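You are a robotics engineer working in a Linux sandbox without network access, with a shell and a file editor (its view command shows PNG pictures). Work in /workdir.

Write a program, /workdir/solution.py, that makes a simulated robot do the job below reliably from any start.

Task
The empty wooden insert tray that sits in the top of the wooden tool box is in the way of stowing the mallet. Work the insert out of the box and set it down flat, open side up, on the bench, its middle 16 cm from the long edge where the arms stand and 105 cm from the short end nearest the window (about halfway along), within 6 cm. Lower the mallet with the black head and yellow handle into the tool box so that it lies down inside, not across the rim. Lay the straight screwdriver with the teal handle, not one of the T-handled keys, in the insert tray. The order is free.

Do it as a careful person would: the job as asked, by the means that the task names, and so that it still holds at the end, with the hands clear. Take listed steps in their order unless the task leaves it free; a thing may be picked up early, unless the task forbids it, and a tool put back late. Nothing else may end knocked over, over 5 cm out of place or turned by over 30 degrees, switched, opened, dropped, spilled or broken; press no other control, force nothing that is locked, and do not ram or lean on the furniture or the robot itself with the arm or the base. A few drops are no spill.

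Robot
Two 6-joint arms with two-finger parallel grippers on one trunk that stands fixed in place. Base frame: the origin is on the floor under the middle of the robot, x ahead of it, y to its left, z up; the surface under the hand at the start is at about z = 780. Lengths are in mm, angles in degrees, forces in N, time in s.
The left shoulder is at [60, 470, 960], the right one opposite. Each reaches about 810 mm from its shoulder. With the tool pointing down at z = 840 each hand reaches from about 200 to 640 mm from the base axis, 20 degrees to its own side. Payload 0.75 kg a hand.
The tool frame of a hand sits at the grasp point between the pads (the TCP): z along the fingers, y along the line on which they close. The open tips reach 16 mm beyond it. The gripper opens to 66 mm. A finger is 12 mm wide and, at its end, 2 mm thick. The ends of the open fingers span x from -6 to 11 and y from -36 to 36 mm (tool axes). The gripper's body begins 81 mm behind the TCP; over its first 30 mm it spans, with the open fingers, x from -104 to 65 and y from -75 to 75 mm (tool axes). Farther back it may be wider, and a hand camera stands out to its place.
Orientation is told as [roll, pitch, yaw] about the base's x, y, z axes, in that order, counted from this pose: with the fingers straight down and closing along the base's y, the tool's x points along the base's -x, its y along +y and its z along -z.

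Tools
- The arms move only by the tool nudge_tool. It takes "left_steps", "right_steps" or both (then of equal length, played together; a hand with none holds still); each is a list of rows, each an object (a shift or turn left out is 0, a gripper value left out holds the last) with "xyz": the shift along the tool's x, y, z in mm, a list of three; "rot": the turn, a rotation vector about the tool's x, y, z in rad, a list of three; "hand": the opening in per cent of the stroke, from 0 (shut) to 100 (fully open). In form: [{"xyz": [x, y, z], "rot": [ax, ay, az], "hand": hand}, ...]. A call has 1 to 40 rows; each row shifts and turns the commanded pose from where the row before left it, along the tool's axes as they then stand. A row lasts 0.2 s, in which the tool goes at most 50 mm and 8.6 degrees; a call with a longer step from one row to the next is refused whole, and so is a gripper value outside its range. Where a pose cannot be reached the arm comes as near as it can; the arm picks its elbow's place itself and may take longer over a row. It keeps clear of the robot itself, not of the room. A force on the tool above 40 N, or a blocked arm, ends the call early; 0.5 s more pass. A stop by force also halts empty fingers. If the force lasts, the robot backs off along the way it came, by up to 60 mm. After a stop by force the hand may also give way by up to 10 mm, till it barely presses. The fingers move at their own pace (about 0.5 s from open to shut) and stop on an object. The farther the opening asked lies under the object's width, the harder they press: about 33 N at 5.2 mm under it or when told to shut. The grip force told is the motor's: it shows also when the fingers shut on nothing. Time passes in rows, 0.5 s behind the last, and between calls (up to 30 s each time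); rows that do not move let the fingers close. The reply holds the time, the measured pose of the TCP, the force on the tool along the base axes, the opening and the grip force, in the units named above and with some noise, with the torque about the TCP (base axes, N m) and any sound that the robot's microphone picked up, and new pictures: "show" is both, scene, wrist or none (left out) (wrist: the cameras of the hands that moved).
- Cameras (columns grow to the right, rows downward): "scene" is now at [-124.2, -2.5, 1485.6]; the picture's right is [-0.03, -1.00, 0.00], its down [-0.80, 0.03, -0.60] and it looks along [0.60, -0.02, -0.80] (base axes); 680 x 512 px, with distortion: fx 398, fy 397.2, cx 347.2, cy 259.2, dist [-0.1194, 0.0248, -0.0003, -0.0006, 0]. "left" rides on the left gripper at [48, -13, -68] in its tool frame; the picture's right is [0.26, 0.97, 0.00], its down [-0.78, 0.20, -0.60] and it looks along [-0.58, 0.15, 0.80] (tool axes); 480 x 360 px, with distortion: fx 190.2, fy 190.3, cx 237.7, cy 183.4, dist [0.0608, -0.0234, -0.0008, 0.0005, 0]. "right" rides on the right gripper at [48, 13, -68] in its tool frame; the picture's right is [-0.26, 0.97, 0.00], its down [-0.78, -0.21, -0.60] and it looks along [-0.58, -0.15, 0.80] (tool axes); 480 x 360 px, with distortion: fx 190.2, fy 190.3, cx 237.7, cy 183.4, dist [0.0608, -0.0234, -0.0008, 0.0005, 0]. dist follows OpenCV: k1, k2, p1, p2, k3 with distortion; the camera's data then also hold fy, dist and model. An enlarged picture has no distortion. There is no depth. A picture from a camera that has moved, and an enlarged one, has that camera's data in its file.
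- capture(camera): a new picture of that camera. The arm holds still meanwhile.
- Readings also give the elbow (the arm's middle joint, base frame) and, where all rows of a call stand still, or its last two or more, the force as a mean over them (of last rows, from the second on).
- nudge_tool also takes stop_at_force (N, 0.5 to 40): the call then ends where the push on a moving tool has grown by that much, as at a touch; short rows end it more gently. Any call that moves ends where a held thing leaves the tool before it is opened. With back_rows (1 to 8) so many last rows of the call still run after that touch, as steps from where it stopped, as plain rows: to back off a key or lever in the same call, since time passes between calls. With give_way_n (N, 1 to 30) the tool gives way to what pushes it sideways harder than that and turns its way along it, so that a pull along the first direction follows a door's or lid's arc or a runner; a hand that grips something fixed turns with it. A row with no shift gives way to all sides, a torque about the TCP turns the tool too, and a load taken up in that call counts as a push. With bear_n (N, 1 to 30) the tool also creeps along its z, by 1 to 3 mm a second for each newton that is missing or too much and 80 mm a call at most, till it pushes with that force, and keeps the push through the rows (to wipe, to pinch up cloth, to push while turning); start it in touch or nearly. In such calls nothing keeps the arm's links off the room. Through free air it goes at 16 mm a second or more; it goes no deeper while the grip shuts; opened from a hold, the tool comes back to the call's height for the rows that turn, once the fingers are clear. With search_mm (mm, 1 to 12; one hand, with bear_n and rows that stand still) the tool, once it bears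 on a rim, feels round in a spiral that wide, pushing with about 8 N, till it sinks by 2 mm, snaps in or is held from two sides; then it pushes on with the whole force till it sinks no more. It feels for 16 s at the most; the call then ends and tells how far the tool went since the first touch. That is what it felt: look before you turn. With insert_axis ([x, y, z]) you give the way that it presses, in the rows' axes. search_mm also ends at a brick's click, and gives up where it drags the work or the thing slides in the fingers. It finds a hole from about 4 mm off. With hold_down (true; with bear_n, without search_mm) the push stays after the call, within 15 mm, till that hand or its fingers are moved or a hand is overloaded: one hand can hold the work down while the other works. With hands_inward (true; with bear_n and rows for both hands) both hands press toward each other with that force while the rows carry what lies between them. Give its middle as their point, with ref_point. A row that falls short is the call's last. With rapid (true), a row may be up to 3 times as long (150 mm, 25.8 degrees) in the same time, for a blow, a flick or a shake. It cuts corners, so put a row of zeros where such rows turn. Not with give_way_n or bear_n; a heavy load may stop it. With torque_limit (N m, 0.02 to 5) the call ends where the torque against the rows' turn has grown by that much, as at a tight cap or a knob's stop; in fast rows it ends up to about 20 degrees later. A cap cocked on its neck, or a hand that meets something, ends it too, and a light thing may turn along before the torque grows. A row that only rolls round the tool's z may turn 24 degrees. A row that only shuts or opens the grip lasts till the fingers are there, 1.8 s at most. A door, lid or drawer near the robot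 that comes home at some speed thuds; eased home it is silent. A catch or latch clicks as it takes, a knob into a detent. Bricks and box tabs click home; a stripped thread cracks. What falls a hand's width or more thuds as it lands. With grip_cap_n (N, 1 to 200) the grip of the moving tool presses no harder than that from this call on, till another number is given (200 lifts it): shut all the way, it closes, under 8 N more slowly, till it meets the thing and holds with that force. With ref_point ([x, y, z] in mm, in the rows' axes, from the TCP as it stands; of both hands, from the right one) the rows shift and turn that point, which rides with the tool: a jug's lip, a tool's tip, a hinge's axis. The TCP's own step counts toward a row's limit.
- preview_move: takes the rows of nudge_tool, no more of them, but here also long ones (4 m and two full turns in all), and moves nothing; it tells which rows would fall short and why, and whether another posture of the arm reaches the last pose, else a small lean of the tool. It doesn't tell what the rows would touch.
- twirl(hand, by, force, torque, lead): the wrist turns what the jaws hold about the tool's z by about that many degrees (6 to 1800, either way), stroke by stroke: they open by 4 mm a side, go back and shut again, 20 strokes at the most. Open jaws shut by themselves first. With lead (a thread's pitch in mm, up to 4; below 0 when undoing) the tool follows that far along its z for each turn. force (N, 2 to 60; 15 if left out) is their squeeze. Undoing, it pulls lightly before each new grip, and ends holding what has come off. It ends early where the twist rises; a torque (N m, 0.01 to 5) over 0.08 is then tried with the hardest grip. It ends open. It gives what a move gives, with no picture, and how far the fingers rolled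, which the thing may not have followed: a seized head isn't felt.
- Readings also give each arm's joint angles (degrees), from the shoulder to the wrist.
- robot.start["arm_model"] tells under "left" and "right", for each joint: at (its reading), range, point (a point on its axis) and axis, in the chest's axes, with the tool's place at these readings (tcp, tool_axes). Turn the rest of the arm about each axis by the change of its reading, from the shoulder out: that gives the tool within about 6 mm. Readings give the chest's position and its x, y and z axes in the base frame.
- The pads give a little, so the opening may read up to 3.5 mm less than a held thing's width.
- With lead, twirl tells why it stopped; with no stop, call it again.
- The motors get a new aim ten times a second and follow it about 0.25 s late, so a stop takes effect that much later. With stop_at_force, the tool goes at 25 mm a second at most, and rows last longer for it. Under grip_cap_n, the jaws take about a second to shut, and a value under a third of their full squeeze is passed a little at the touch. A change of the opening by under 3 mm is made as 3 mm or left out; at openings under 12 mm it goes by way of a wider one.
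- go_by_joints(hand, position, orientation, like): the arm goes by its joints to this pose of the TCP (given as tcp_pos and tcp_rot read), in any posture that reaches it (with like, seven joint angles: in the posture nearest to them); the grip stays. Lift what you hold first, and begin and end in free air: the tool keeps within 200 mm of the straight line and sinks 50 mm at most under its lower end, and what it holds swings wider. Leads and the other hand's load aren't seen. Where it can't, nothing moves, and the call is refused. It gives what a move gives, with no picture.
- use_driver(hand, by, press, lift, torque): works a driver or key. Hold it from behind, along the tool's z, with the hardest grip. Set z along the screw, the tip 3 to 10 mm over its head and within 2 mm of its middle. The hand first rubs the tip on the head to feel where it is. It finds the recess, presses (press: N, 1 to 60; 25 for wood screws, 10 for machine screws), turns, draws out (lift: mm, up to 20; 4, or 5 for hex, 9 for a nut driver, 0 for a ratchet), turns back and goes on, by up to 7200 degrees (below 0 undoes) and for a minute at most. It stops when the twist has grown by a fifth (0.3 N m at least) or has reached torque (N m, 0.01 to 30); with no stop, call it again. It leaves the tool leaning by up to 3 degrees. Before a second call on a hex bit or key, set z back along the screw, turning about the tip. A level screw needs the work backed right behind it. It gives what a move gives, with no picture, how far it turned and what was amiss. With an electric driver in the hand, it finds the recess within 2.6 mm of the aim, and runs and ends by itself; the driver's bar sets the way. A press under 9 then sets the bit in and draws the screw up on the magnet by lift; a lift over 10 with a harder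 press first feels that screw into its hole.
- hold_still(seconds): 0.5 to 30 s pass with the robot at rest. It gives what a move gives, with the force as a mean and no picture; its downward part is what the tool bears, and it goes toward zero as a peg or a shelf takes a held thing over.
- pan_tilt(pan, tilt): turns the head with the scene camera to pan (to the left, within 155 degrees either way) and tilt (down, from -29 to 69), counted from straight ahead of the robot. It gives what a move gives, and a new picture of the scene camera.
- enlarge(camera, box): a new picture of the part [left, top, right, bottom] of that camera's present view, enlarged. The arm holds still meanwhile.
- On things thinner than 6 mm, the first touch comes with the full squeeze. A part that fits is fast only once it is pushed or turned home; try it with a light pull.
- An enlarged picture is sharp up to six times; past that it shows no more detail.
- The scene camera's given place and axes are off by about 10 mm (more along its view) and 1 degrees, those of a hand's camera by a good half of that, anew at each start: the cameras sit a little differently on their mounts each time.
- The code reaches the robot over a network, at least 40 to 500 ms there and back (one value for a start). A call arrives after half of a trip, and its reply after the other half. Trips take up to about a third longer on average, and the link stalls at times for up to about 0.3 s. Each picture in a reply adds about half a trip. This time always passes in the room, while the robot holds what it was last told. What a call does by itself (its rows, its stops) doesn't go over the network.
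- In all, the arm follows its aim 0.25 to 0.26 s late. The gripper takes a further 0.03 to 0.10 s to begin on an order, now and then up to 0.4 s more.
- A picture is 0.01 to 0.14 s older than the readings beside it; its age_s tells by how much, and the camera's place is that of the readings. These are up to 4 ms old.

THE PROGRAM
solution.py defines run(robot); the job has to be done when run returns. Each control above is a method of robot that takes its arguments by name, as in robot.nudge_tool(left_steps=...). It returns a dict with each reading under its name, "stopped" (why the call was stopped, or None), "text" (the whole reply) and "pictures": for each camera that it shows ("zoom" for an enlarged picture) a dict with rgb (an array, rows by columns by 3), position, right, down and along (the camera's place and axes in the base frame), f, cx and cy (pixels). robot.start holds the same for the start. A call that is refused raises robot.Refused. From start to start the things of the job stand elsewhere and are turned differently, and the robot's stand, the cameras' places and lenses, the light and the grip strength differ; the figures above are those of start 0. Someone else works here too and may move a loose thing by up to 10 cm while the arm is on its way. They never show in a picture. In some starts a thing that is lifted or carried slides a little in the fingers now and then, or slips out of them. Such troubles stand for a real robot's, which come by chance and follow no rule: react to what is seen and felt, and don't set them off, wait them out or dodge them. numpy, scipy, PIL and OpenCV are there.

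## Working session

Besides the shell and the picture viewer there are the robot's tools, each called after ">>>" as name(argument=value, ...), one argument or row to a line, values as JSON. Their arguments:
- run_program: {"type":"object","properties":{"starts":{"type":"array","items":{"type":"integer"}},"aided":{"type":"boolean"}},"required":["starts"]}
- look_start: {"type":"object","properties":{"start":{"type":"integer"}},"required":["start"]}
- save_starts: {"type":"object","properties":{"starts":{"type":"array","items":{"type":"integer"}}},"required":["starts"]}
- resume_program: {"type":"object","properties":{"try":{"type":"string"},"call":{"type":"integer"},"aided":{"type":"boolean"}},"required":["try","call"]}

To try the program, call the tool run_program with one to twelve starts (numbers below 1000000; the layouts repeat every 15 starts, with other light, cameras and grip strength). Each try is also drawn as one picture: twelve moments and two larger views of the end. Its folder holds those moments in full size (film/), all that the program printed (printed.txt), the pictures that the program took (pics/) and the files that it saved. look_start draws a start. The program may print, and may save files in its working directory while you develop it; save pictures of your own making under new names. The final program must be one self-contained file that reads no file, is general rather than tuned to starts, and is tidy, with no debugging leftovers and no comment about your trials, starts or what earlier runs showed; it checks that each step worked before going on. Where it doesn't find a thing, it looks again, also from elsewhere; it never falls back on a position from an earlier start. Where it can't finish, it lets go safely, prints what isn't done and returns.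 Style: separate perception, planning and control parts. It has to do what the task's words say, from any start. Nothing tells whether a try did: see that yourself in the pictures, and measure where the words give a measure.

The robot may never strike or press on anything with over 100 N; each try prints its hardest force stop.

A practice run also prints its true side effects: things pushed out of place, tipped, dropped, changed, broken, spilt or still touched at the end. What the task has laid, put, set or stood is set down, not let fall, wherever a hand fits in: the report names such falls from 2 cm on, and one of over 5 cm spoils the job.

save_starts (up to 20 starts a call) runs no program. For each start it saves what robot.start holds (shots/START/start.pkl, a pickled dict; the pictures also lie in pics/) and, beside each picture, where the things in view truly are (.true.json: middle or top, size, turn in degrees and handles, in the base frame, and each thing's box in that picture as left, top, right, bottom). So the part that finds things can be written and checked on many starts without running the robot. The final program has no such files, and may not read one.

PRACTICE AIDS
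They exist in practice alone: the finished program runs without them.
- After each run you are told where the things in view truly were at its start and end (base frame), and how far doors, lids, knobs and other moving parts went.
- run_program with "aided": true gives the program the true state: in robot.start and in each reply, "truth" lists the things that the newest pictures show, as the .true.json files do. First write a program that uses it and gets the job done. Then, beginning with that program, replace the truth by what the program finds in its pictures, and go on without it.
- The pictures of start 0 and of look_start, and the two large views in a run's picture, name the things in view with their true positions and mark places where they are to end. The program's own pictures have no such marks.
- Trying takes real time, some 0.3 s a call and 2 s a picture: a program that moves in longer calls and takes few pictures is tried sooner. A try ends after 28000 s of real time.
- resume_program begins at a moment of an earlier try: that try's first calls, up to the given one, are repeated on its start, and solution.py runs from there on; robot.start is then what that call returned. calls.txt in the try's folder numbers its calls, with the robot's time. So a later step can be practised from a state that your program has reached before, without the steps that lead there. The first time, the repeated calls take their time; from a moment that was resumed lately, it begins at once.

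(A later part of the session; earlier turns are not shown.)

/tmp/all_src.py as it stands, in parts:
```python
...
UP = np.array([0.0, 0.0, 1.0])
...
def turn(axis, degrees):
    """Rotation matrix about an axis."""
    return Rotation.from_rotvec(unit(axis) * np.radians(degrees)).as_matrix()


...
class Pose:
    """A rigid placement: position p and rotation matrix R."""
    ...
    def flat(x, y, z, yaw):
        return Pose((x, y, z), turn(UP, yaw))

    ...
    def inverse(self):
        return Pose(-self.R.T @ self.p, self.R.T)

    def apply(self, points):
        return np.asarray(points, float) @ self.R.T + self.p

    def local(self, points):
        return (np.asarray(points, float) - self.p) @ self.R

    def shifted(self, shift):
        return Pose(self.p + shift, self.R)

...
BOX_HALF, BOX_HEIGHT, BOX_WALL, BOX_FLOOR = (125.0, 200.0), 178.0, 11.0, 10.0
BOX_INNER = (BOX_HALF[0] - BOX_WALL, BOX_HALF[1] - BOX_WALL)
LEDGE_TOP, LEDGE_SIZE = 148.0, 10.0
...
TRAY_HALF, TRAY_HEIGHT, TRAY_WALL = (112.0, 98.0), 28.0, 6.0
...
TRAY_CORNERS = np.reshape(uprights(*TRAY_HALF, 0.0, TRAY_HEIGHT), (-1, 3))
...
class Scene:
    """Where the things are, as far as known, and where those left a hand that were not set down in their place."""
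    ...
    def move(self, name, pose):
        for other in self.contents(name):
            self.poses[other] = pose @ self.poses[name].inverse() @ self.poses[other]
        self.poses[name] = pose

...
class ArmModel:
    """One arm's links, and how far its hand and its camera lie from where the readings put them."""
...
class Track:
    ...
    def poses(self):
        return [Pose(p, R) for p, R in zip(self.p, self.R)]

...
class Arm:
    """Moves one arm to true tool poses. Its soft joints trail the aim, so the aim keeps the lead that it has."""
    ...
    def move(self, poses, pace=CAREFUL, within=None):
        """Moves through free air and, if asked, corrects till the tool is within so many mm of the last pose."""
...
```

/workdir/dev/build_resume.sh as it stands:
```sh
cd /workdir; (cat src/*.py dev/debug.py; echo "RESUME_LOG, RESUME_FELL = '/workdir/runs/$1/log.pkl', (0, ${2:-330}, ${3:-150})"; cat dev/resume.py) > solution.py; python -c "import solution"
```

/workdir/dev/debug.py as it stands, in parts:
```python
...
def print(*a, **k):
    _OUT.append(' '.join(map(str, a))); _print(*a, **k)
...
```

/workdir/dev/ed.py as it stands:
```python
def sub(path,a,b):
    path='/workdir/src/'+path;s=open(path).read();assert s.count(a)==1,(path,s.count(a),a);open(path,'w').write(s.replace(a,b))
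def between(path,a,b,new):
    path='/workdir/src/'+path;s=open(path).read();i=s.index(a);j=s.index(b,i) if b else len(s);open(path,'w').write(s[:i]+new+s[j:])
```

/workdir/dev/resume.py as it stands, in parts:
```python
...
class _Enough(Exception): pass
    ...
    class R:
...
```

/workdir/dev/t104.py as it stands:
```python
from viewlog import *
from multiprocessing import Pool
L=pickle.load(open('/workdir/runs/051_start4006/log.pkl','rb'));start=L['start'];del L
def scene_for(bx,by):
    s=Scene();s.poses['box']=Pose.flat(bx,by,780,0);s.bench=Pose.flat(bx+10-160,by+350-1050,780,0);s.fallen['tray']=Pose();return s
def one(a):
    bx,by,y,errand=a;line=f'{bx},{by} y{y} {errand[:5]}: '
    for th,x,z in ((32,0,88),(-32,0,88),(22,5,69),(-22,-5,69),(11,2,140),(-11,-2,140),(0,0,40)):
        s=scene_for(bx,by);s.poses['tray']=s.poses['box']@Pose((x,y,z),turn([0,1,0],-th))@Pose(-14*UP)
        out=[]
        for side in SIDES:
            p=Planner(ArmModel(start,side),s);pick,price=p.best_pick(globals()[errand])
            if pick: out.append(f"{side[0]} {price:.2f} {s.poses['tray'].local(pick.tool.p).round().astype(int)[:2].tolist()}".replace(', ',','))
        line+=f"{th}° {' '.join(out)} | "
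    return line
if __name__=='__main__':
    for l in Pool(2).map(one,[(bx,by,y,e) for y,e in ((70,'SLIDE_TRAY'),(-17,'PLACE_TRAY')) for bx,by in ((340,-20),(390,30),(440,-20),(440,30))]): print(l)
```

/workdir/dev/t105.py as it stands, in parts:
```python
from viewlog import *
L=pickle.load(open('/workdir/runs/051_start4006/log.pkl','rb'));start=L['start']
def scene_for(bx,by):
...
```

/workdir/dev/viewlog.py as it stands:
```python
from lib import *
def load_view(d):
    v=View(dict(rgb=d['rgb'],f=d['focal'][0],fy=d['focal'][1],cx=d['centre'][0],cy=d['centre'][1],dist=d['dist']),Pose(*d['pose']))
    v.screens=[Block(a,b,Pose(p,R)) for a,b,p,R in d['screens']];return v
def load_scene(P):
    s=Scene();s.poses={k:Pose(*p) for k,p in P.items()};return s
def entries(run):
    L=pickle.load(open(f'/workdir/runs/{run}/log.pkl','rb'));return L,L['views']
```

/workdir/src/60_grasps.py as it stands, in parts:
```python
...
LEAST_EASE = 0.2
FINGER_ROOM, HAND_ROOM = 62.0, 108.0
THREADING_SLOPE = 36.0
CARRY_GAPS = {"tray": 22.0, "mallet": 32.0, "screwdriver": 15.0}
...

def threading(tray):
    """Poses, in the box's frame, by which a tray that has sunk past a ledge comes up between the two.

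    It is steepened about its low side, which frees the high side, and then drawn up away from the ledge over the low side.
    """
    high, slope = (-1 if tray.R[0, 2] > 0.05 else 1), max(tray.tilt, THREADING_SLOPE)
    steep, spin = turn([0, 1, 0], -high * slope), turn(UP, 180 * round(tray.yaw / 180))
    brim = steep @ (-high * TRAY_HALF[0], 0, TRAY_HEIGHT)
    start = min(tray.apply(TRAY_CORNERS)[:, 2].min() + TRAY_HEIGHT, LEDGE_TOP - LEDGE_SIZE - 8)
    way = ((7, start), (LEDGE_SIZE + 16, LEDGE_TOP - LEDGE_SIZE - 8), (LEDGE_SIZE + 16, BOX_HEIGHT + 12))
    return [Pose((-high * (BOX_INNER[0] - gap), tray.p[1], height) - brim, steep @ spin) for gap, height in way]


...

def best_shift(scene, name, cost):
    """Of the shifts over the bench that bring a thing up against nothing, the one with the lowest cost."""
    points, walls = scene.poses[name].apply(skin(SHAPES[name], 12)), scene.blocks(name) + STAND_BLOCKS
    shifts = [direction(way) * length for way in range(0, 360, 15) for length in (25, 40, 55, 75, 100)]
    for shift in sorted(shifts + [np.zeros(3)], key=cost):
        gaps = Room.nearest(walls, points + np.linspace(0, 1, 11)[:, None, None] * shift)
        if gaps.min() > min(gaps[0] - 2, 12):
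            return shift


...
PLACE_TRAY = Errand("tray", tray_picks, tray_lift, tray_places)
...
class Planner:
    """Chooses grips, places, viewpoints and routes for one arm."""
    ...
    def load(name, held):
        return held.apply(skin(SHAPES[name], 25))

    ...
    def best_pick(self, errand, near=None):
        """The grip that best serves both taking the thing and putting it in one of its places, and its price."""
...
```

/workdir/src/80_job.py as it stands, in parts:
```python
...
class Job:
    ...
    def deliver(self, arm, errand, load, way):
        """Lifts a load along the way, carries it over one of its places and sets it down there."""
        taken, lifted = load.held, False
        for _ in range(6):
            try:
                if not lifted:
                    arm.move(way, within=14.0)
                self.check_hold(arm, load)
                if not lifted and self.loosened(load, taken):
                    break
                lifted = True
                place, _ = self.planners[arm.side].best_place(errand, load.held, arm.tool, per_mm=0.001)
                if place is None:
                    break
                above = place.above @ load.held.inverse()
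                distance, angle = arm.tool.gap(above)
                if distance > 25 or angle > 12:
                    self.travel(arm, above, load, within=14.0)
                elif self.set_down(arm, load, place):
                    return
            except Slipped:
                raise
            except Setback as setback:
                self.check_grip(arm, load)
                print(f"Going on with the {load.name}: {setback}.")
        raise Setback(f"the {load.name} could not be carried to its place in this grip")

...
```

```bash
cd /workdir/dev && python - <<'E'
from ed import sub,between
sub('60_grasps.py','FINGER_ROOM, HAND_ROOM = 62.0, 108.0\n','FINGER_ROOM, HAND_ROOM = 62.0, 91.0\n')
E
cat > t106.py <<'E'
from viewlog import *
import lib
from multiprocessing import Pool
L=pickle.load(open('/workdir/runs/051_start4006/log.pkl','rb'));start=L['start'];del L
def scene_for(bx,by):
    s=Scene();s.poses['box']=Pose.flat(bx,by,780,0);s.bench=Pose.flat(bx+10-160,by+350-1050,780,0);s.fallen['tray']=Pose();return s
def make(final,dy,slope):
    def lift(scene):
        lib.THREADING_SLOPE=slope
        box,tray=scene.poses['box'],scene.poses['tray'];local=box.inverse()@tray
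        P=threading(local);level=Pose.flat(0,local.p[1],BOX_HEIGHT+28,0)
        high=-1 if local.R[0,2]>0.05 else 1
        P[2]=P[2].shifted((0,dy,0))
        if final=='level': P=P[:2]+[P[2].shifted((0,0,-25)),level.shifted((0,dy,0))]
        elif final=='half': P=P[:2]+[Pose((0,local.p[1]+dy,BOX_HEIGHT+14+35),turn([0,1,0],-high*18))]
        else: P[2]=P[2].shifted((0,0,30))
        return [box@p@tray.inverse() for p in P]
    return replace(PLACE_TRAY,motions=lift)
def one(a):
    bx,by,v=a;line=f'{bx},{by} {v}: '
    for th,x,z in ((32,0,88),(-32,0,88),(22,5,69),(-22,-5,69),(0,0,40)):
        s=scene_for(bx,by);s.poses['tray']=s.poses['box']@Pose((x,0,z),turn([0,1,0],-th))@Pose(-14*UP)
        p=Planner(ArmModel(start,'left'),s);pick,price=p.best_pick(make(*v))
        line+=f"{th}° {price:.2f} | "
    return line
if __name__=='__main__':
    for l in Pool(2).map(one,[(bx,by,v) for bx,by in ((390,-20),(440,-20)) for v in (('level',60,34),('half',60,34),('steep',60,34))]): print(l)
E
time python t106.py
```

```text
390,-20 ('level', 60, 34): 32° 0.82 | -32° 0.87 | 22° 0.73 | -22° 1.07 | 0° inf | 
390,-20 ('half', 60, 34): 32° 0.50 | -32° 0.84 | 22° 0.41 | -22° 1.03 | 0° inf | 
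390,-20 ('steep', 60, 34): 32° 0.47 | -32° 0.87 | 22° 0.39 | -22° 1.02 | 0° inf | 
440,-20 ('level', 60, 34): 32° inf | -32° 1.13 | 22° inf | -22° 1.21 | 0° inf | 
440,-20 ('half', 60, 34): 32° 0.80 | -32° 1.09 | 22° 0.72 | -22° 1.16 | 0° inf | 
440,-20 ('steep', 60, 34): 32° 0.64 | -32° 1.13 | 22° 0.56 | -22° 1.15 | 0° inf | 
real	0m20.762s
user	0m40.075s
sys	0m0.153s
```

```bash
cd /workdir/dev && python - <<'E'
from ed import sub,between
between('60_grasps.py','def threading(tray):','def best_shift(','''def goal_end(scene):
    """1 or -1, for the end of the box that faces the tray's goal."""
    return np.sign(scene.poses["box"].local(scene.tray_goal)[1])


def threading(tray, end):
    """Poses, in the box's frame, by which a tray that has sunk past a ledge comes up between the two, toward an end.

    It is steepened about its low side, which frees the high side, and then drawn up clear of the ledge over the low side.
    """
    low, slope = np.copysign(1, tray.R[0, 2]), max(tray.tilt, THREADING_SLOPE)
    steep, spin = turn([0, 1, 0], low * slope), turn(UP, 180 * round(tray.yaw / 180))
    under_ledge, clear = LEDGE_TOP - LEDGE_SIZE - 8, low * (BOX_INNER[0] - LEDGE_SIZE - 16)
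    brims = [(low * (BOX_INNER[0] - 7), tray.p[1], min(tray.apply(TRAY_CORNERS)[:, 2].min() + TRAY_HEIGHT, under_ledge)),
             (clear, tray.p[1], under_ledge), (clear, end * max(60, end * tray.p[1]), BOX_HEIGHT + 50)]
    return [Pose(brim - steep @ (low * TRAY_HALF[0], 0, TRAY_HEIGHT), steep @ spin) for brim in brims]


def tray_lift(scene):
    """The motions that lift the tray clear; over the box it ends in line with the ledges, and level unless it had sunk."""
    box, tray = scene.poses["box"], scene.poses["tray"]
    if not scene.tray_at_box:
        return [Pose(25 * UP + 20 * tray.R[:, 2])]
    local = box.inverse() @ tray
    level = Pose.flat(0, local.p[1], BOX_HEIGHT + 28, 180 * round(local.yaw / 180))
    return [box @ pose @ tray.inverse() for pose in (threading(local, goal_end(scene)) if scene.tray_sunk else [level])]


def tray_slide(scene):
    """How far the tray must slide along the box to leave room at the end that faces its goal: for the hand if it has sunk."""
    box, end = scene.poses["box"], goal_end(scene)
    room = BOX_INNER[1] - TRAY_HALF[1] - end * box.local(scene.poses["tray"].p)[1]
    wanted = HAND_ROOM if scene.tray_sunk else FINGER_ROOM * scene.tray_seated
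    return -end * max(wanted - room, 0.0) * box.R[:, 1]


''')
sub('60_grasps.py','THREADING_SLOPE = 36.0','THREADING_SLOPE = 34.0')
sub('80_job.py','''                if not lifted:
                    arm.move(way, within=14.0)
''','''                while len(way) > 1:
                    arm.move([way.pop(0)], Arm.FEELING, within=5.0)
                if not lifted:
                    arm.move(way, within=14.0)
''')
E
sed -i 's/(-17,.PLACE_TRAY.)/(0,"PLACE_TRAY")/; s/,(0,0,40))/)/' t104.py; python t104.py; cd ..; sh dev/build_resume.sh 051_start4006 50 206
```

```text
340,-20 y70 SLIDE: 32° r 0.33 [64,-95] | -32° r 0.47 [-26,-95] | 22° r 0.34 [3,-95] | -22° r 0.44 [-1,-95] | 11° r 0.06 [2,-95] | -11° r 0.14 [-1,-95] | 
390,30 y70 SLIDE: 32° r 0.67 [48,-95] | -32° r 1.12 [-66,-95] | 22° r 0.62 [28,-95] | -22° r 0.90 [-1,-95] | 11° r 0.38 [24,-95] | -11° l 1.15 [-51,-95] r 0.54 [-51,-95] | 
440,-20 y70 SLIDE: 32° r 0.52 [48,-95] | -32° r 0.92 [-66,-95] | 22° r 0.47 [28,-95] | -22° r 0.76 [-1,-95] | 11° r 0.21 [25,-95] | -11° r 0.32 [-51,-95] | 
440,30 y70 SLIDE: 32° r 0.92 [48,-95] | -32° r 1.32 [-66,-95] | 22° r 0.88 [28,-95] | -22°  | 11° r 0.67 [24,-95] | -11° r 0.69 [-51,-95] | 
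340,-20 y0 PLACE: 32° l 0.47 [16,95] | -32° l 0.67 [-25,95] | 22° l 0.39 [27,95] | -22° l 0.92 [-16,95] | 11° l 0.02 [3,95] | -11° l 0.40 [-1,95] | 
390,30 y0 PLACE: 32° l 0.47 [16,95] | -32° l 0.63 [-25,95] | 22° l 0.39 [27,95] | -22° l 0.95 [10,95] | 11° l 0.02 [3,95] | -11° l 0.34 [-1,95] | 
440,-20 y0 PLACE: 32° l 0.69 [27,95] | -32° l 1.17 [10,95] | 22° l 0.60 [27,95] | -22° l 1.15 [10,95] | 11° l 0.14 [13,95] | -11° l 1.01 [10,95] | 
440,30 y0 PLACE: 32° l 0.47 [16,95] | -32° l 0.88 [-26,95] | 22° l 0.39 [27,95] | -22° l 1.04 [-2,95] | 11° l 0.04 [3,95] | -11° l 0.74 [-1,95] | 
```

>>> resume_program(
  try="050_start4006",
  call=57,
  aided=true,
)

```text
start 4006: the program ran to its end; ended at 405 s after 108 calls; force stops 0; side effects: none; picture: runs/052_start4006/film.png
truly, at the start (base frame, mm): tool tray middle [390.0, 69.0, 942.0], turned -90.0 degrees; stone workbench top [850.0, 340.0, 780.0], turned -90.0 degrees; rubber mallet middle [711.0, -275.0, 809.0], turned -140.0 degrees; wooden tool box middle [397.0, -20.0, 869.0], turned -90.0 degrees; teal screwdriver middle [588.0, 289.0, 789.0], turned 91.0 degrees; tool tray top [390.0, 69.0, 934.0], turned -90.0 degrees; adjustable spanner middle [309.0, -85.0, 798.0], turned -89.0 degrees; 13 mm spanner middle [444.0, 34.0, 794.0], turned -78.0 degrees; long red screwdriver middle [485.0, -78.0, 800.0], turned -91.0 degrees
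truly, at the end (base frame, mm): tool tray middle [400.0, 331.0, 794.0], turned -91.0 degrees; stone workbench top [850.0, 340.0, 780.0], turned -90.0 degrees; rubber mallet middle [711.0, -275.0, 809.0], turned -140.0 degrees; wooden tool box middle [397.0, -19.0, 869.0], turned -90.0 degrees; teal screwdriver middle [588.0, 289.0, 789.0], turned 91.0 degrees; tool tray top [400.0, 331.0, 786.0], turned -91.0 degrees; clutch rotor middle [475.0, 725.0, 840.0], turned to -0.0 degrees (shut 0.0, open 360.0); primer bulb middle [445.0, 788.0, 873.0], slid to -0.0 (shut 0.0, open 6.0); stripped engine middle [501.0, 747.0, 844.0], turned -90.0 degrees; choke lever middle [487.0, 821.0, 893.0], turned to 0.0 degrees (shut 0.0, open 60.0); spark plug middle [558.0, -558.0, 791.0], turned -78.0 degrees
truly, parts that move: clutch rotor turns from 0 (shut) to 360 (open) degrees: -0 at the start, -0 to -0 on the way, -0 at the end; primer bulb slides from 0 (shut) to 6 (open) mm: -0 at the start, -0 to -0 on the way, -0 at the end; choke lever turns from 0 (shut) to 60 (open) degrees: 0 at the start, 0 to 0 on the way, 0 at the end; clutch drum turns from 0 (shut) to 360 (open) degrees: 0 at the start, 0 to 0 on the way, 0 at the end; clutch rotor turns from 0 (shut) to 360 (open) degrees: -0 at the start, -0 to -0 on the way, -0 at the end; clutch rotor turns from 0 (shut) to 360 (open) degrees: 0 at the start, 0 to 0 on the way, 0 at the end
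Trying again: the tray does not show where it was.
Trying again: the fingers missed the tray.
Not done: practice ended early.
```

```bash
cd /workdir; ls; ls src dev backup; wc -l src/*; python dev/brief.py 052 | head -80
```

```text
backup
dev
pics
runs
shots
solution.py
src
start0
view
backup:
solution_experiment_tip.py
solution_final_a.py
src_023
src_025pre
src_030
src_032
src_034
src_036
src_038
src_040
src_flip_wip

dev:
brief.py
build.sh
build_drop.sh
build_exp.sh
build_resume.sh
cam.py
data.py
debug.py
driver_feats.pkl
drop.py
dv
e1.py
e2.py
ed.py
exp_common.py
exp_joints.py
exp_lift.py
exp_mallet.py
exp_tip.py
exp_tray.py
explore_lib.py
lib.py
mallet_views.pkl
mont.py
resume.py
sv.py
t1.py
t10.py
t100.py
t101.py
t102.py
t103.py
t104.py
t105.py
t106.py
t11.py
t12.py
t13.py
t14.py
t15.py
t16.py
t17.py
t18.py
t19.py
t2.py
t20.py
t21.py
t22.py
t23.py
t24.py
t25.py
t26.py
t27.py
t28.py
t29.py
t3.py
t30.py
t31.py
t32.py
t33.py
t34.py
t35.py
t36.py
t37.py
t38.py
t39.py
t4.py
t40.py
t41.py
t42.py
t5.py
t50.py
t51.py
t52.py
t53.py
t54.py
t55.py
t56.py
t57.py
t58.py
t59.py
t6.py
t60.py
t61.py
t62.py
t63.py
t64.py
t7.py
t70.py
t71.py
t72.py
t73.py
t74.py
t8.py
t80.py
t9.py
t90.py
t91.py
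t92.py
turned.py
unused.py
viewlog.py

src:
00_head.py
10_geometry.py
20_things.py
25_robot_shape.py
30_camera.py
32_cases.py
34_tools.py
36_observer.py
50_kinematics.py
60_grasps.py
70_control.py
80_job.py
    19 src/00_head.py
   184 src/10_geometry.py
   145 src/20_things.py
   120 src/25_robot_shape.py
   244 src/30_camera.py
   188 src/32_cases.py
   233 src/34_tools.py
   244 src/36_observer.py
   168 src/50_kinematics.py
   412 src/60_grasps.py
   151 src/70_control.py
   416 src/80_job.py
  2524 total
052_start4006 ERRtra@14[-6,17,74] no-scr no-scr no-scr VIEW 
  21 r tray_pull 0.12 t30 no-tra 
   !! Trying again: the tray does not show where it was. ERRtra@28[-6,17,74] 
  29 l tray_pull 1.07 t35 
  29 r tray_pull 0.22 t25 
  33 r tray_pull 0.73 t31 s s f-1 w5.6 f2 
  58 l tray_pick 0.77 t46 
  62 l tray_pick 1.32 t8 s f11 
   !! Trying again: the fingers missed the tray. 
  76 l tray_pick 0.82 t45 f-0 w5.7 h(17,2°) h(6,10°) h(10,5°) s f3 
   !! Not done: practice ended early.
```

```bash
cd /workdir; cat src/80_job.py; cat src/60_grasps.py
```

```text
# ----------------------------------------------------------------------------
# The job
# ----------------------------------------------------------------------------

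HEAD_VIEWS = ((0, 50), (-25, 50), (25, 50))
GRIP_WIDTHS = {"tray": (2.5, 11.0), "mallet": (9.0, 29.0), "screwdriver": (11.0, 22.0)}
ZOOM_RADII = {"mallet": 210.0, "screwdriver": 135.0}
MAY_REST_HIGH = {"tray": 12.0, "mallet": 30.0, "screwdriver": 20.0}
FAIR_PRICE = 0.45
EASED_LIFT = 4.0
MAX_ROUNDS, MAX_SETBACKS, MAX_SLIDES, MAX_VIEWS, MAX_DOUBTS = 30, 6, 4, 6, 2


@dataclass
class Load:
    """What a hand holds, and its pose in the tool frame."""
    name: str
    held: Pose


class Slipped(Setback):
    """A held thing has left the fingers."""


class Job:
    def __init__(self, robot):
        self.link, self.scene = Link(robot), Scene()
        self.start = robot.start
        models = {side: ArmModel(robot.start, side) for side in SIDES}
        self.observer = Observer(models, self.scene)
        self.planners = {side: Planner(model, self.scene) for side, model in models.items()}
        self.arms = {side: Arm(self.link, model) for side, model in models.items()}
        self.last_seen = {}
        self.setbacks = dict.fromkeys(SHAPES, 0)
        self.slides = dict.fromkeys(SHAPES, 0)

    # Looking

    def head_view(self, pan, tilt):
        return self.observer.view(self.link.call("pan_tilt", pan=pan, tilt=tilt), "scene")

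    def enlarge(self, view, point, radius):
        """An enlarged view of what lies around a point in the head's latest view."""
        half = view.size / 2 / np.clip(view.size[1] * view.pose.local(point)[2] / (2 * radius * view.focal[1]), 1, 5)
        middle = np.clip(view.project(point), half, view.size - half)
        reply = self.link.call("enlarge", camera="scene", box=np.r_[middle - half, middle + half].round().astype(int).tolist())
        return self.observer.enlarged(view, reply["pictures"]["zoom"])

    def glance(self, arm, held=()):
        """Views from the head and from an arm's hand, with the box's pose and that hand's error checked by them."""
        reply = arm.pause(show="both")
        head = self.observer.view(reply, "scene")
        if self.observer.locate("box", [head], held):
            self.observer.calibrate_hand(arm.side, reply, held=held)
        return [head, self.observer.view(reply, arm.side)]

    def look_at(self, arm, name):
        """Finds a thing near a hand. A tool is placed by that hand's camera alone, whose errors the hand shares."""
        views = self.glance(arm)
        if name == "tray":
            return self.observer.locate(name, views)
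        return self.observer.locate_by_hand(name, arm.side, self.link.reply)

    def survey(self):
        """Calibrates the cameras and finds the bench and the box."""
        for side, arm in self.arms.items():
            arm.move([self.parking(arm)], Arm.BRISK)
            replies = []
            for opening in (STROKE / 2, STROKE):
                arm.set_jaws(opening)
                replies.append(arm.pause(show="wrist"))
            self.observer.calibrate_mount(side, replies)
        looks = (self.link.call("pan_tilt", pan=pan, tilt=tilt) for pan, tilt in HEAD_VIEWS)
        if not any(self.observer.calibrate(reply, self.start) for reply in looks):
            raise Setback("the tool box is nowhere to be seen")
        views = [self.observer.view(self.link.reply, "scene")]
        for pan in (-35, 35):
            views.append(self.head_view(pan, 44))
            self.scene.bench = find_bench(views, self.scene.poses["box"], self.scene.blocks())
            if self.scene.bench:
                return
        raise Setback("the bench's edges are nowhere to be seen")

    def find_from_head(self, name, view):
        """Looks for a thing in the head's latest view, and for a tool in enlarged parts of it, the likeliest first."""
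        if name not in ZOOM_RADII:
            return self.observer.locate(name, [view])
        points = self.observer.suspects(name, view)[:4]
        if name in self.scene.poses:
            known = (self.scene.poses[name] @ FINDERS[name].middle).p
            if not view.shows(known[None], self.scene.blocks(name))[0]:
                return True
            points = [known] + [point for point in points if np.linalg.norm(point - known) > 30]
        return any(self.observer.locate(name, [self.enlarge(view, point, ZOOM_RADII[name])]) for point in points)

    def search(self, name, head):
        """Looks for a thing with the hands' cameras, first where it was last and where the head's view does not reach."""
        chances = Chances(self.scene, name, head, [arm.model.shoulder for arm in self.arms.values()])
        if name in self.last_seen:
            chances.hint(self.last_seen[name], 55.0, 200.0)
        view = head
        for _ in range(MAX_VIEWS):
            for rank, point in enumerate(self.observer.suspects(name, view)[:2] if name in FINDERS else []):
                chances.hint(point, 35.0, 80.0 / (1 + rank))
            options = [(*planner.viewpoint(self.observer.view(self.start, side), chances.points, chances.weights), side)
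                       for side, planner in self.planners.items()]
            tool, _, side = max(options, key=lambda option: option[1])
            if tool is None:
                break
            arm = self.arms[side]
            self.park(but=arm)
            arm.set_jaws(STROKE)
            self.travel(arm, tool)
            if self.look_at(arm, name):
                return True
            view = self.observer.view(self.link.reply, side)
            chances.rule_out(view)
        return False

    def forget(self, name):
        if name in self.scene.poses:
            self.last_seen[name] = self.scene.poses.pop(name).p

    def take_stock(self, doubted=()):
        """Brings all poses up to date, with the arms out of the way; doubted things are looked for from near."""
        self.park()
        view = self.head_view(*HEAD_VIEWS[0])
        missing = [name for name in SHAPES if name in doubted or not self.find_from_head(name, view)]
        for name in missing:
            if name == "box" or (name == "mallet" and self.scene.lies_in("mallet", "box") and name not in doubted):
                continue
            if name in self.scene.poses:
                self.last_seen[name] = self.scene.poses[name].p
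            if not self.search(name, view):
                self.forget(name)

    # Moving

    @staticmethod
    def parking(arm):
        return leaning_tool(arm.model.shoulder + (240, 50 * np.sign(arm.model.shoulder[1]), 190), 180)

    def park(self, but=None):
        for arm in self.arms.values():
            if arm is not but and arm.tool.gap(self.parking(arm))[0] > 50:
                self.travel(arm, self.parking(arm))

    def travel(self, arm, goal, load=None, within=None):
        route = self.planners[arm.side].route(arm.tool, goal, arm.opening, *((load.name, load.held) if load else ()))
        if route is None:
            raise Setback(f"the {arm.side} arm has no clear way")
        arm.move(route[1:], Arm.CAREFUL if load else Arm.BRISK, within)

    # Taking

    def choose(self, errand, most=np.inf):
        """The arm and the grip that serve best, or None if none does for that price."""
        options = [(*planner.best_pick(errand), side) for side, planner in self.planners.items()]
        pick, price, side = min(options, key=lambda option: option[1])
        return (self.arms[side], pick) if price < most else None

    def approach(self, arm, errand, pick, most=np.inf):
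        """Brings the hand before a thing and follows it until it is seen to lie where the grip expects it."""
        name = errand.name
        self.park(but=arm)
        arm.set_jaws(STROKE)
        for _ in range(4):
            self.travel(arm, pick.ready, within=8.0)
            before = self.scene.poses[name]
            if not self.look_at(arm, name):
                self.forget(name)
                self.planners[arm.side].failed_grips.append(pick.tool)
                raise Setback(f"the {name} does not show where it was")
            distance, angle = before.gap(self.scene.poses[name])
            if distance < 20 and angle < 8:
                return replace(pick, tool=self.scene.poses[name] @ before.inverse() @ pick.tool)
            pick, price = self.planners[arm.side].best_pick(errand, near=arm.tool)
            if price >= most:
                break
        raise Setback(f"the {name} has moved")

    @staticmethod
    def grips(arm, name):
        least, most = GRIP_WIDTHS[name]
        return least < arm.opening < most

    def grasp(self, arm, name, pick):
        arm.set_jaws(pick.opening)
        arm.move([backed(pick.tool, 36.0)], within=3.5)
        if arm.feel(pick.tool) < 10:
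            if pick.firm:
                arm.touch_down()
                arm.model.correct(self.link.reply, arm.tool.shifted((pick.tool.p[2] - arm.tool.p[2]) * UP))
            arm.set_jaws(0)
            if self.grips(arm, name) or pick.thin:
                return Load(name, pick.held)
            arm.set_jaws(pick.opening)
        self.planners[arm.side].failed_grips.append(pick.tool)
        arm.move([pick.ready])
        raise Setback(f"the fingers missed the {name}")

    # Carrying and setting down

    def check_grip(self, arm, load):
        self.scene.move(load.name, arm.tool @ load.held)
        if not self.grips(arm, load.name):
            raise Slipped(f"the {load.name} has slipped out")

    def check_hold(self, arm, load):
        """Looks at how the hand holds its load and at where that is to go."""
        self.check_grip(arm, load)
        blocks = placed(SHAPES[load.name], arm.tool @ load.held)
        views = self.glance(arm, [block.grown(4) for block in blocks])
        self.check_grip(arm, load)
        if load.name == "tray":
            load.held = self.observer.held_tray(views, arm.tool, load.held)
            return
        if load.name == "screwdriver":
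            self.observer.locate("tray", views, blocks)
        middle = (arm.tool @ load.held @ FINDERS[load.name].middle).p
        views[0] = self.enlarge(views[0], middle, ZOOM_RADII[load.name])
        load.held, tool = self.observer.held_tool(load.name, views, arm.tool, load.held)
        if load.name == "mallet":
            arm.model.correct(self.link.reply, tool)

    def release(self, arm, name, away):
        arm.set_jaws(GRIP_WIDTHS[name][1] + 16)
        arm.move([away])

    def set_down(self, arm, load, place):
        """Lowers a load from above its place and lets go if it has come to rest there; tells whether it has."""
        above, rest = place.above @ load.held.inverse(), place.rest @ load.held.inverse()
        arm.move([above], within=4.0)
        close = rest.toward(above, 45.0 / rest.gap(above)[0])
        clear = close.gap(above)[0] < 30 or arm.feel(close) < 20
        if clear and close.gap(above)[0] > 30:
            arm.move([close], within=5.0)
        rests = clear and arm.feel(rest, 7.0) < MAY_REST_HIGH[load.name]
        self.check_grip(arm, load)
        if rests:
            self.scene.move(load.name, place.rest)
            self.scene.fallen.pop(load.name, None)
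            self.release(arm, load.name, above)
        else:
            arm.move([above])
        return rests

    def loosened(self, load, taken):
        """Whether the mallet has swung or slid in the fingers so far that it is better taken anew."""
        distance, angle = load.held.inverse().gap(taken.inverse())
        return load.name == "mallet" and self.setbacks["mallet"] < 2 and (distance > 14 or angle > 14)

    def deliver(self, arm, errand, load, way):
        """Lifts a load along the way, carries it over one of its places and sets it down there."""
        taken, lifted = load.held, False
        for _ in range(6):
            try:
                while len(way) > 1:
                    arm.move([way.pop(0)], Arm.FEELING, within=5.0)
                if not lifted:
                    arm.move(way, within=14.0)
                self.check_hold(arm, load)
                if not lifted and self.loosened(load, taken):
                    break
                lifted = True
                place, _ = self.planners[arm.side].best_place(errand, load.held, arm.tool, per_mm=0.001)
                if place is None:
                    break
                above = place.above @ load.held.inverse()
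                distance, angle = arm.tool.gap(above)
                if distance > 25 or angle > 12:
                    self.travel(arm, above, load, within=14.0)
                elif self.set_down(arm, load, place):
                    return
            except Slipped:
                raise
            except Setback as setback:
                self.check_grip(arm, load)
                print(f"Going on with the {load.name}: {setback}.")
        raise Setback(f"the {load.name} could not be carried to its place in this grip")

    def put_back(self, arm, load, lifted):
        """Frees a hand that could not deliver its load: sets that down under where it was lifted to, or else where it is."""
        with contextlib.suppress(Setback):
            if self.grips(arm, load.name) and arm.tool.gap(lifted)[0] > 25:
                self.travel(arm, lifted, load, within=8.0)
        if self.grips(arm, load.name):
            arm.feel(arm.tool.shifted((BENCH_Z + 10 - arm.tool.p[2]) * UP))
        self.scene.fallen[load.name] = arm.tool @ load.held
        self.forget(load.name)
        rise = BENCH_Z + BOX_HEIGHT + 50 - arm.tool.p[2] if self.scene.holds("box", arm.tool.p, 40) else 60.0
        self.release(arm, load.name, arm.tool.shifted(max(rise, 0) * UP))

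    def transfer(self, errand, most=np.inf):
        """Takes a thing to one of its places; tells whether there was a plan for that."""
        choice = self.choose(errand, most)
        if choice is None:
            return False
        arm = choice[0]
        pick = self.approach(arm, errand, choice[1], most + 0.15)
        way = [motion @ pick.tool for motion in errand.motions(self.scene)]
        load = self.grasp(arm, errand.name, pick)
        try:
            self.deliver(arm, errand, load, way)
        except Setback:
            self.put_back(arm, load, way[-1])
            raise
        self.look_at(arm, errand.name)
        return True

    def slide(self, errand):
        """Draws a thing over what it rests on; tells whether there was a need and a plan for that."""
        def length():
            return np.linalg.norm(errand.motions(self.scene)[-1].p)

        name = errand.name
        choice = self.slides[name] < MAX_SLIDES and length() > 20 and self.choose(errand)
        if not choice:
            return False
        arm = choice[0]
        pick = self.approach(arm, errand, choice[1])
        if length() == 0:
            return False
        self.grasp(arm, name, pick)
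        self.slides[name] += 1
        start = arm.tool
        if name != "tray":
< truncated lines 328-561 >
... "screwdriver" in scene.poses and not scene.lies_in("screwdriver", "tray"):
            cost += 0.01 * max(0.0, 60 - TRAY_BLOCKS[0].placed(rest).distance(scene.poses["screwdriver"].p))
        yield Place(rest.shifted(60 * UP), rest, cost)


def mallet_pinches(scene, alongs, skews, leans, opening):
    """Pinches on the mallet's handle that keep the fingers off its head; they lean from the handle, however that slopes."""
    mallet, flat, fingers = scene.poses["mallet"], lying_mallet(0, 0, 0), skin(finger_blocks(opening), 8)
    frame = mallet @ Pose(R=turn([1, 0, 0], -mallet_roll(mallet))) @ flat.inverse()
    for along, flip, skew, (pitch, roll) in itertools.product(alongs, (0, 180), skews, leans):
        tool = frame @ pinching(flat.apply((along, 0, 0)), flip + skew, pitch, roll, opening, BENCH_Z)
        x, y, z = mallet.local(tool.apply(fingers)).T
        gap = np.maximum(np.hypot(x, z) - HEAD_RADIUS, np.abs(y) - HEAD_HALF).min()
        if gap > 2:
            cost = 0.003 * abs(pitch) + 0.00008 * roll ** 2 + 0.008 * abs(skew) + 0.03 * max(0.0, 7 - gap)
            yield along, Pick(tool, tool.inverse() @ mallet, opening, 70.0, cost, firm=not aslant(mallet))


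def mallet_picks(scene):
    """Grips near the mallet's balance point that fit into the box; more of them for one that has fallen among other things."""
    pitches = range(-35, 36, 5)
    pinches = list(mallet_pinches(scene, BALANCE + np.array([0, 3, 7, 13]), (0,), itertools.product(pitches, (0,)), 62.0))
    if "mallet" in scene.fallen:
        pinches += mallet_pinches(scene, BALANCE + np.array([9, 18, 28]), (0,), itertools.product(pitches, SIDE_LEANS), 42.0)
    return [replace(pick, cost=pick.cost + 0.0035 * (along - BALANCE) ** 2) for along, pick in pinches]


def mallet_slide(scene):
    """The shift that brings the mallet nearest to lying handy, keeping it clear and within a lane along the box's end."""
    box, mallet = scene.poses["box"], scene.poses["mallet"]
    grip, points = mallet.apply((BALANCE, 0, 0)), mallet.apply(skin(MALLET_BLOCKS, 25))
    side = np.sign(box.local(grip)[1])
    full = (box.apply((HANDY_AHEAD, side * (BOX_HALF[1] + LANE / 2), 0)) - grip) * [1, 1, 0]
    full[0] = min(0.0, max(full[0], STAND_FRONT + 40 - points[:, 0].min()))
    shifts = [full * (x, y, 0) for x, y in itertools.product(np.linspace(0, 1, 9), repeat=2)]
    for shift in sorted(shifts, key=lambda shift: np.linalg.norm(full - shift)):
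        way = points + np.linspace(0, 1, 20)[:, None, None] * shift
        gaps, out = Room.nearest(scene.blocks("mallet"), way), (side * box.local(way)[..., 1]).max(axis=1)
        if gaps.min() > min(gaps[0] - 4, 25) and out[-1] <= max(out[0] + 4, BOX_HALF[1] + LANE):
            return shift
    return np.zeros(3)


def mallet_pulls(scene):
    """Grips for drawing the mallet over the bench. As it is not lifted, they may lean far and lie anywhere on the handle."""
    for along, pick in mallet_pinches(scene, BALANCE + np.array([4, 14, 30, 100, 170]), (0, -12, 12, -25, 25), FAR_LEANS, 44.0):
        yield replace(pick, cost=pick.cost + 0.002 * (along - BALANCE))


def mallet_places(scene):
    """Lengthwise in the box; where the reach is short the head dips in first. One that has fallen may have to stay rolled."""
    box, rolls = scene.poses["box"], {0.0}
    if "mallet" in scene.fallen:
        rolls = {roll * (abs(roll) > 12) for roll in mallet_roll(scene.poses["mallet"]) + np.array(SIDE_LEANS)}
    middle = (CAP[1] - HEAD_RADIUS) / 2
    for end, shift, across, dip, skew, roll in itertools.product(
            (90, -90), (0, 8, -8), (0, -10), (0, 10, 20, 30), (0, -6, 6), rolls):
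        head = direction(end) * shift + (across, 0, 0) - direction(end + skew) * middle
        rest = box @ lying_mallet(head[0], head[1], end + skew, BOX_FLOOR, roll)
        above = Pose(rest.p + (BOX_HEIGHT - BOX_FLOOR + 25) * UP, turn(direction(rest.yaw - 90), dip + MALLET_DROOP) @ rest.R)
        yield Place(above, rest, 0.004 * (abs(shift) + abs(across) + dip + 2 * abs(skew)) + 0.001 * abs(roll))


def driver_pinches(scene, alongs, skews, leans):
    """Pinches on the screwdriver; jaws that come in askew turn it as they shut."""
    driver = scene.poses["screwdriver"]
    for along, flip, skew, (pitch, roll) in itertools.product(alongs, (0, 180), skews, leans):
        point, on_blade = driver.apply((along, 0, 0)), along > HANDLE[1]
        opening = 22.0 if on_blade else 46.0 if roll == 0 else 36.0
        tool = pinching(point, driver.yaw + flip + skew, pitch, roll, opening, driver.p[2] - HANDLE[2])
        turned = Pose(point - direction(driver.yaw + skew) * along, turn(UP, driver.yaw + skew))
        cost = 0.003 * abs(pitch) + 0.0009 * roll ** 2 + 0.00025 * skew ** 2 + 0.004 * abs(along - 6)
        yield Pick(tool, tool.inverse() @ turned, opening, 60.0, cost, on_blade)


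def driver_picks(scene):
    leans = list(itertools.product(range(-40, 41, 10), (0, -10, 10, -18, 18)))
    return driver_pinches(scene, (6, -18, 22), (0, -15, 15, -30, 30), leans)


def driver_slide(scene):
    """The shift that brings the screwdriver near the tray and yet leaves it free."""
    driver, blocks = scene.poses["screwdriver"], scene.blocks("screwdriver")
    return best_shift(scene, "screwdriver", lambda shift: crowding(driver.shifted(shift), blocks)
                      + 0.2 * np.linalg.norm(driver.p + shift - scene.tray_goal) + 0.1 * np.linalg.norm(shift))


def driver_pulls(scene):
    """Grips for drawing the screwdriver over the bench, also by its blade."""
    leans = list(itertools.product(range(-56, 57, 8), (0, -10, 10, -20, 20)))
    return driver_pinches(scene, (-22, 22, 65, 100), (0, -20, 20), leans)


def driver_places(scene):
    tray = scene.poses["tray"]
    middle = (BLADE[1] + HANDLE[0]) / 2
    for yaw, shift in itertools.product(range(0, 360, 15), (0, 15, -15)):
        origin = direction(yaw) * (shift - middle)
        rest = tray @ lying_driver(origin[0], origin[1], yaw, TRAY_WALL)
        yield Place(rest.shifted(40 * UP), rest, 0.003 * abs(shift) + 0.001 * abs(wrap(yaw - 45, 90)))


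@dataclass
class Errand:
    """A way to move a thing, by functions of the scene: the grips, the motions that follow, and the places, if it is lifted."""
    name: str
    picks: Callable
    motions: Callable
    places: Callable = None


def lifting(height):
    return lambda scene: [Pose(height * UP)]


def sliding(shift_for):
    return lambda scene: [Pose(shift_for(scene))]


PLACE_TRAY = Errand("tray", tray_picks, tray_lift, tray_places)
SLIDE_TRAY = Errand("tray", tray_pulls, sliding(tray_slide))
DRAW_TRAY_ASIDE = Errand("tray", tray_pulls, sliding(tray_aside))
DRAW_TRAY_BACK = Errand("tray", tray_pulls, sliding(tray_back))
STOW_MALLET = Errand("mallet", mallet_picks, lifting(40.0), mallet_places)
DRAW_MALLET = Errand("mallet", mallet_pulls, sliding(mallet_slide))
LAY_DRIVER = Errand("screwdriver", driver_picks, lifting(46.0), driver_places)
DRAW_DRIVER = Errand("screwdriver", driver_pulls, sliding(driver_slide))


class Chances:
    """Points over the bench, each weighted by the chance that a missing thing lies there."""

    def __init__(self, scene, name, head, shoulders):
        self.blocks, self.hints = scene.blocks(name), []
        points = np.array([(x, y, BENCH_Z + 20) for x in range(220, 820, 30) for y in range(-600, 600, 30)], float)
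        self.points = points[np.min([np.linalg.norm(points - shoulder, axis=1) for shoulder in shoulders], axis=0) < 740]
        unseen = ~head.shows(self.points, self.blocks) & ~np.array([scene.holds("box", point, 25) for point in self.points])
        self.weights = 0.15 + 0.6 * unseen

    def hint(self, point, spread, weight):
        """Adds weight around a point, unless that has been done before."""
        if all(np.linalg.norm(point - hint) > 40 for hint in self.hints):
            self.hints.append(point)
            cloud = (*point[:2], BENCH_Z + 20) + np.random.default_rng(0).normal(0, (spread, spread, 0), (80, 3))
            self.points, self.weights = np.concatenate([self.points, cloud]), np.r_[self.weights, np.full(80, weight / 80)]

    def rule_out(self, view):
        self.weights = self.weights * (1 - 0.85 * view.clarity(self.points, self.blocks))


class Planner:
    """Chooses grips, places, viewpoints and routes for one arm."""

    def __init__(self, model, scene):
        self.model, self.scene = model, scene
        self.failed_grips = []

    def surroundings(self, name, at):
        """Splits what surrounds a thing at a place into walls, and surfaces that it may rest on."""
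        walls, close = list(STAND_BLOCKS), [BENCH_BLOCK]
        for other, pose in self.scene.others(name).items():
            blocks = placed(SHAPES[other], pose)
            if (name, other) == ("tray", "box") and pose.local(at.p)[2] > BOX_HEIGHT - 10:
                close, blocks = close + blocks, []
            elif other in ("box", "tray") and self.scene.holds(other, at.p):
                close.append(blocks.pop(0))
            walls += blocks
        return walls, close

    @staticmethod
    def load(name, held):
        return held.apply(skin(SHAPES[name], 25))

    def pick_ease(self, errand, pick, way, wanted):
        name, lifts = errand.name, errand.places is not None
        walls, close = self.surroundings(name, self.scene.poses[name])
        thing = placed(SHAPES[name], self.scene.poses[name])
        inside = [block for other in self.scene.contents(name) for block in placed(SHAPES[other], self.scene.poses[other])]
        ease = Room(self.model, walls + inside, close + thing, pick.opening).ease([pick.ready, pick.tool], wanted)
        if ease <= wanted:
            return ease
        ample_reach = LIFTING_REACH if lifts and name == "mallet" else AMPLE_REACH
        room = Room(self.model, walls, close, pick.opening, ample_reach=ample_reach)
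        return min(ease, room.ease([pick.tool] + way + ([] if lifts else [backed(way[-1], pick.distance)]), wanted))

    def winding(self, start, goal):
        """The cost of the wrist's roll between two tool poses, which has to go the long way round its end stop."""
        first, last = (self.model.joints(tool.p[None], tool.R[None])[0][0, -1] for tool in (start, goal))
        return 0.002 * max(0.0, abs(last - first) - 130)

    def best_place(self, errand, held, start, limit=np.inf, per_mm=0.0):
        """The cheapest place for a tool that starts at that pose, and its price; lack of room counts toward that."""
        best, load, grip = None, self.load(errand.name, held), held.inverse()
        rooms = {}
        for place in sorted(errand.places(self.scene), key=lambda place: place.cost):
            cost = place.cost + per_mm * sum(start.gap(place.above @ grip))
            cost += self.winding(start, place.above @ grip) if cost < limit else 0.0
            if cost >= limit:
                continue
            key = tuple(self.scene.holds(case, place.rest.p) for case in ("box", "tray"))
            if key not in rooms:
                rooms[key] = Room(self.model, *self.surroundings(errand.name, place.rest), 40.0, load)
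            wanted = max(LEAST_EASE, 1 + cost - limit)
            ease = rooms[key].ease([place.above @ grip, place.rest @ grip], wanted)
            if ease > wanted:
                best, limit = place, cost + 1 - ease
        return best, limit

    def best_pick(self, errand, near=None):
        """The grip that best serves both taking the thing and putting it in one of its places, and its price."""
        options, motions = [], errand.motions(self.scene)
        reach_only = Room(self.model, [])
        for pick in errand.picks(self.scene):
            way = [motion @ pick.tool for motion in motions]
            reach = min(1.0, reach_only.reach(Track([pick.ready, pick.tool] + way, 100.0)).min())
            cost = pick.cost + (0.0 if near is None else 0.002 * sum(near.gap(pick.ready)))
            cost += sum(0.15 * max(0.0, 1 - sum(tool.gap(pick.tool)) / 60) for tool in self.failed_grips)
            if reach > LEAST_EASE:
                options.append((cost + 1 - reach, cost, pick, way))
        best, limit, tried = None, np.inf, 0
        for bound, cost, pick, way in sorted(options, key=lambda option: option[0]):
            if bound >= limit or tried > (15 if best else 60):
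                break
            ease = self.pick_ease(errand, pick, way, max(LEAST_EASE, 1 + cost - limit))
            price = cost + 1 - ease
            if ease <= LEAST_EASE or price >= limit:
                continue
            tried += 1
            place, extra = self.best_place(errand, pick.held, way[-1], limit - price) if errand.places else (True, 0.0)
            if place:
                best, limit = pick, price + extra
        return best, limit

    def route(self, start, goal, opening, name=None, held=None):
        """A way between two tool poses, or None; name and held tell what is carried.

        A load is kept low, so that it would not fall far, and the tray stays in line with the box while it is over it.
        """
        walls = STAND_BLOCKS + [BENCH_BLOCK] + self.scene.blocks(name)
        room = Room(self.model, walls, (), opening, held and self.load(name, held))
        stops = [start, goal]
        if name == "tray" and self.scene.holds("box", (start @ held).p):
            along = self.scene.poses["box"].R[:, 1]
            stops.insert(1, start.shifted(along * (along @ ((goal @ held).p - (start @ held).p))))
        legs = [name and Router(room, a, b, CARRY_GAPS[name]).lowest() for a, b in zip(stops, stops[1:])]
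        if all(legs):
            return [start] + [pose for leg in legs for pose in leg[1:]]
        return Router(room, start, goal, 18.0).roomiest(90) or Router(room, start, goal, 8.0).roomiest(150)

    def viewpoint(self, view, points, weights):
        """The tool pose from which the hand's camera, which took that view, sees the points best, and its worth."""
        room, blocks = Room(self.model, STAND_BLOCKS + self.scene.blocks()), self.scene.blocks()
        camera = copy.copy(view)
        camera.screens = [block.grown(4) for block in placed(finger_blocks(STROKE), self.model.camera.inverse())]
        best, most = None, 0.0
        for way, reach, height, spin, pitch in itertools.product(
                range(-60, 61, 15), (300, 400, 480, 550), (200, 280), (-60, 0, 60, 140, -140), (0, 20)):
            position = self.model.shoulder * [1, 1, 0] + direction(way) * reach + (BENCH_Z + height) * UP
            tool = leaning_tool(position, way + 180, pitch) @ Pose.flat(0, 0, 0, spin)
            if abs(position[1]) > WORK_WIDTH / 2 or room.reach(Track([tool]))[0] < 0.6:
                continue
            camera.pose = tool @ self.model.camera
            worth = weights @ camera.clarity(points, blocks) * (1 - 0.001 * abs(spin))
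            if worth > most and room.gap(Track([tool]))[0] > 50:
                best, most = tool, worth
        return best, most
```

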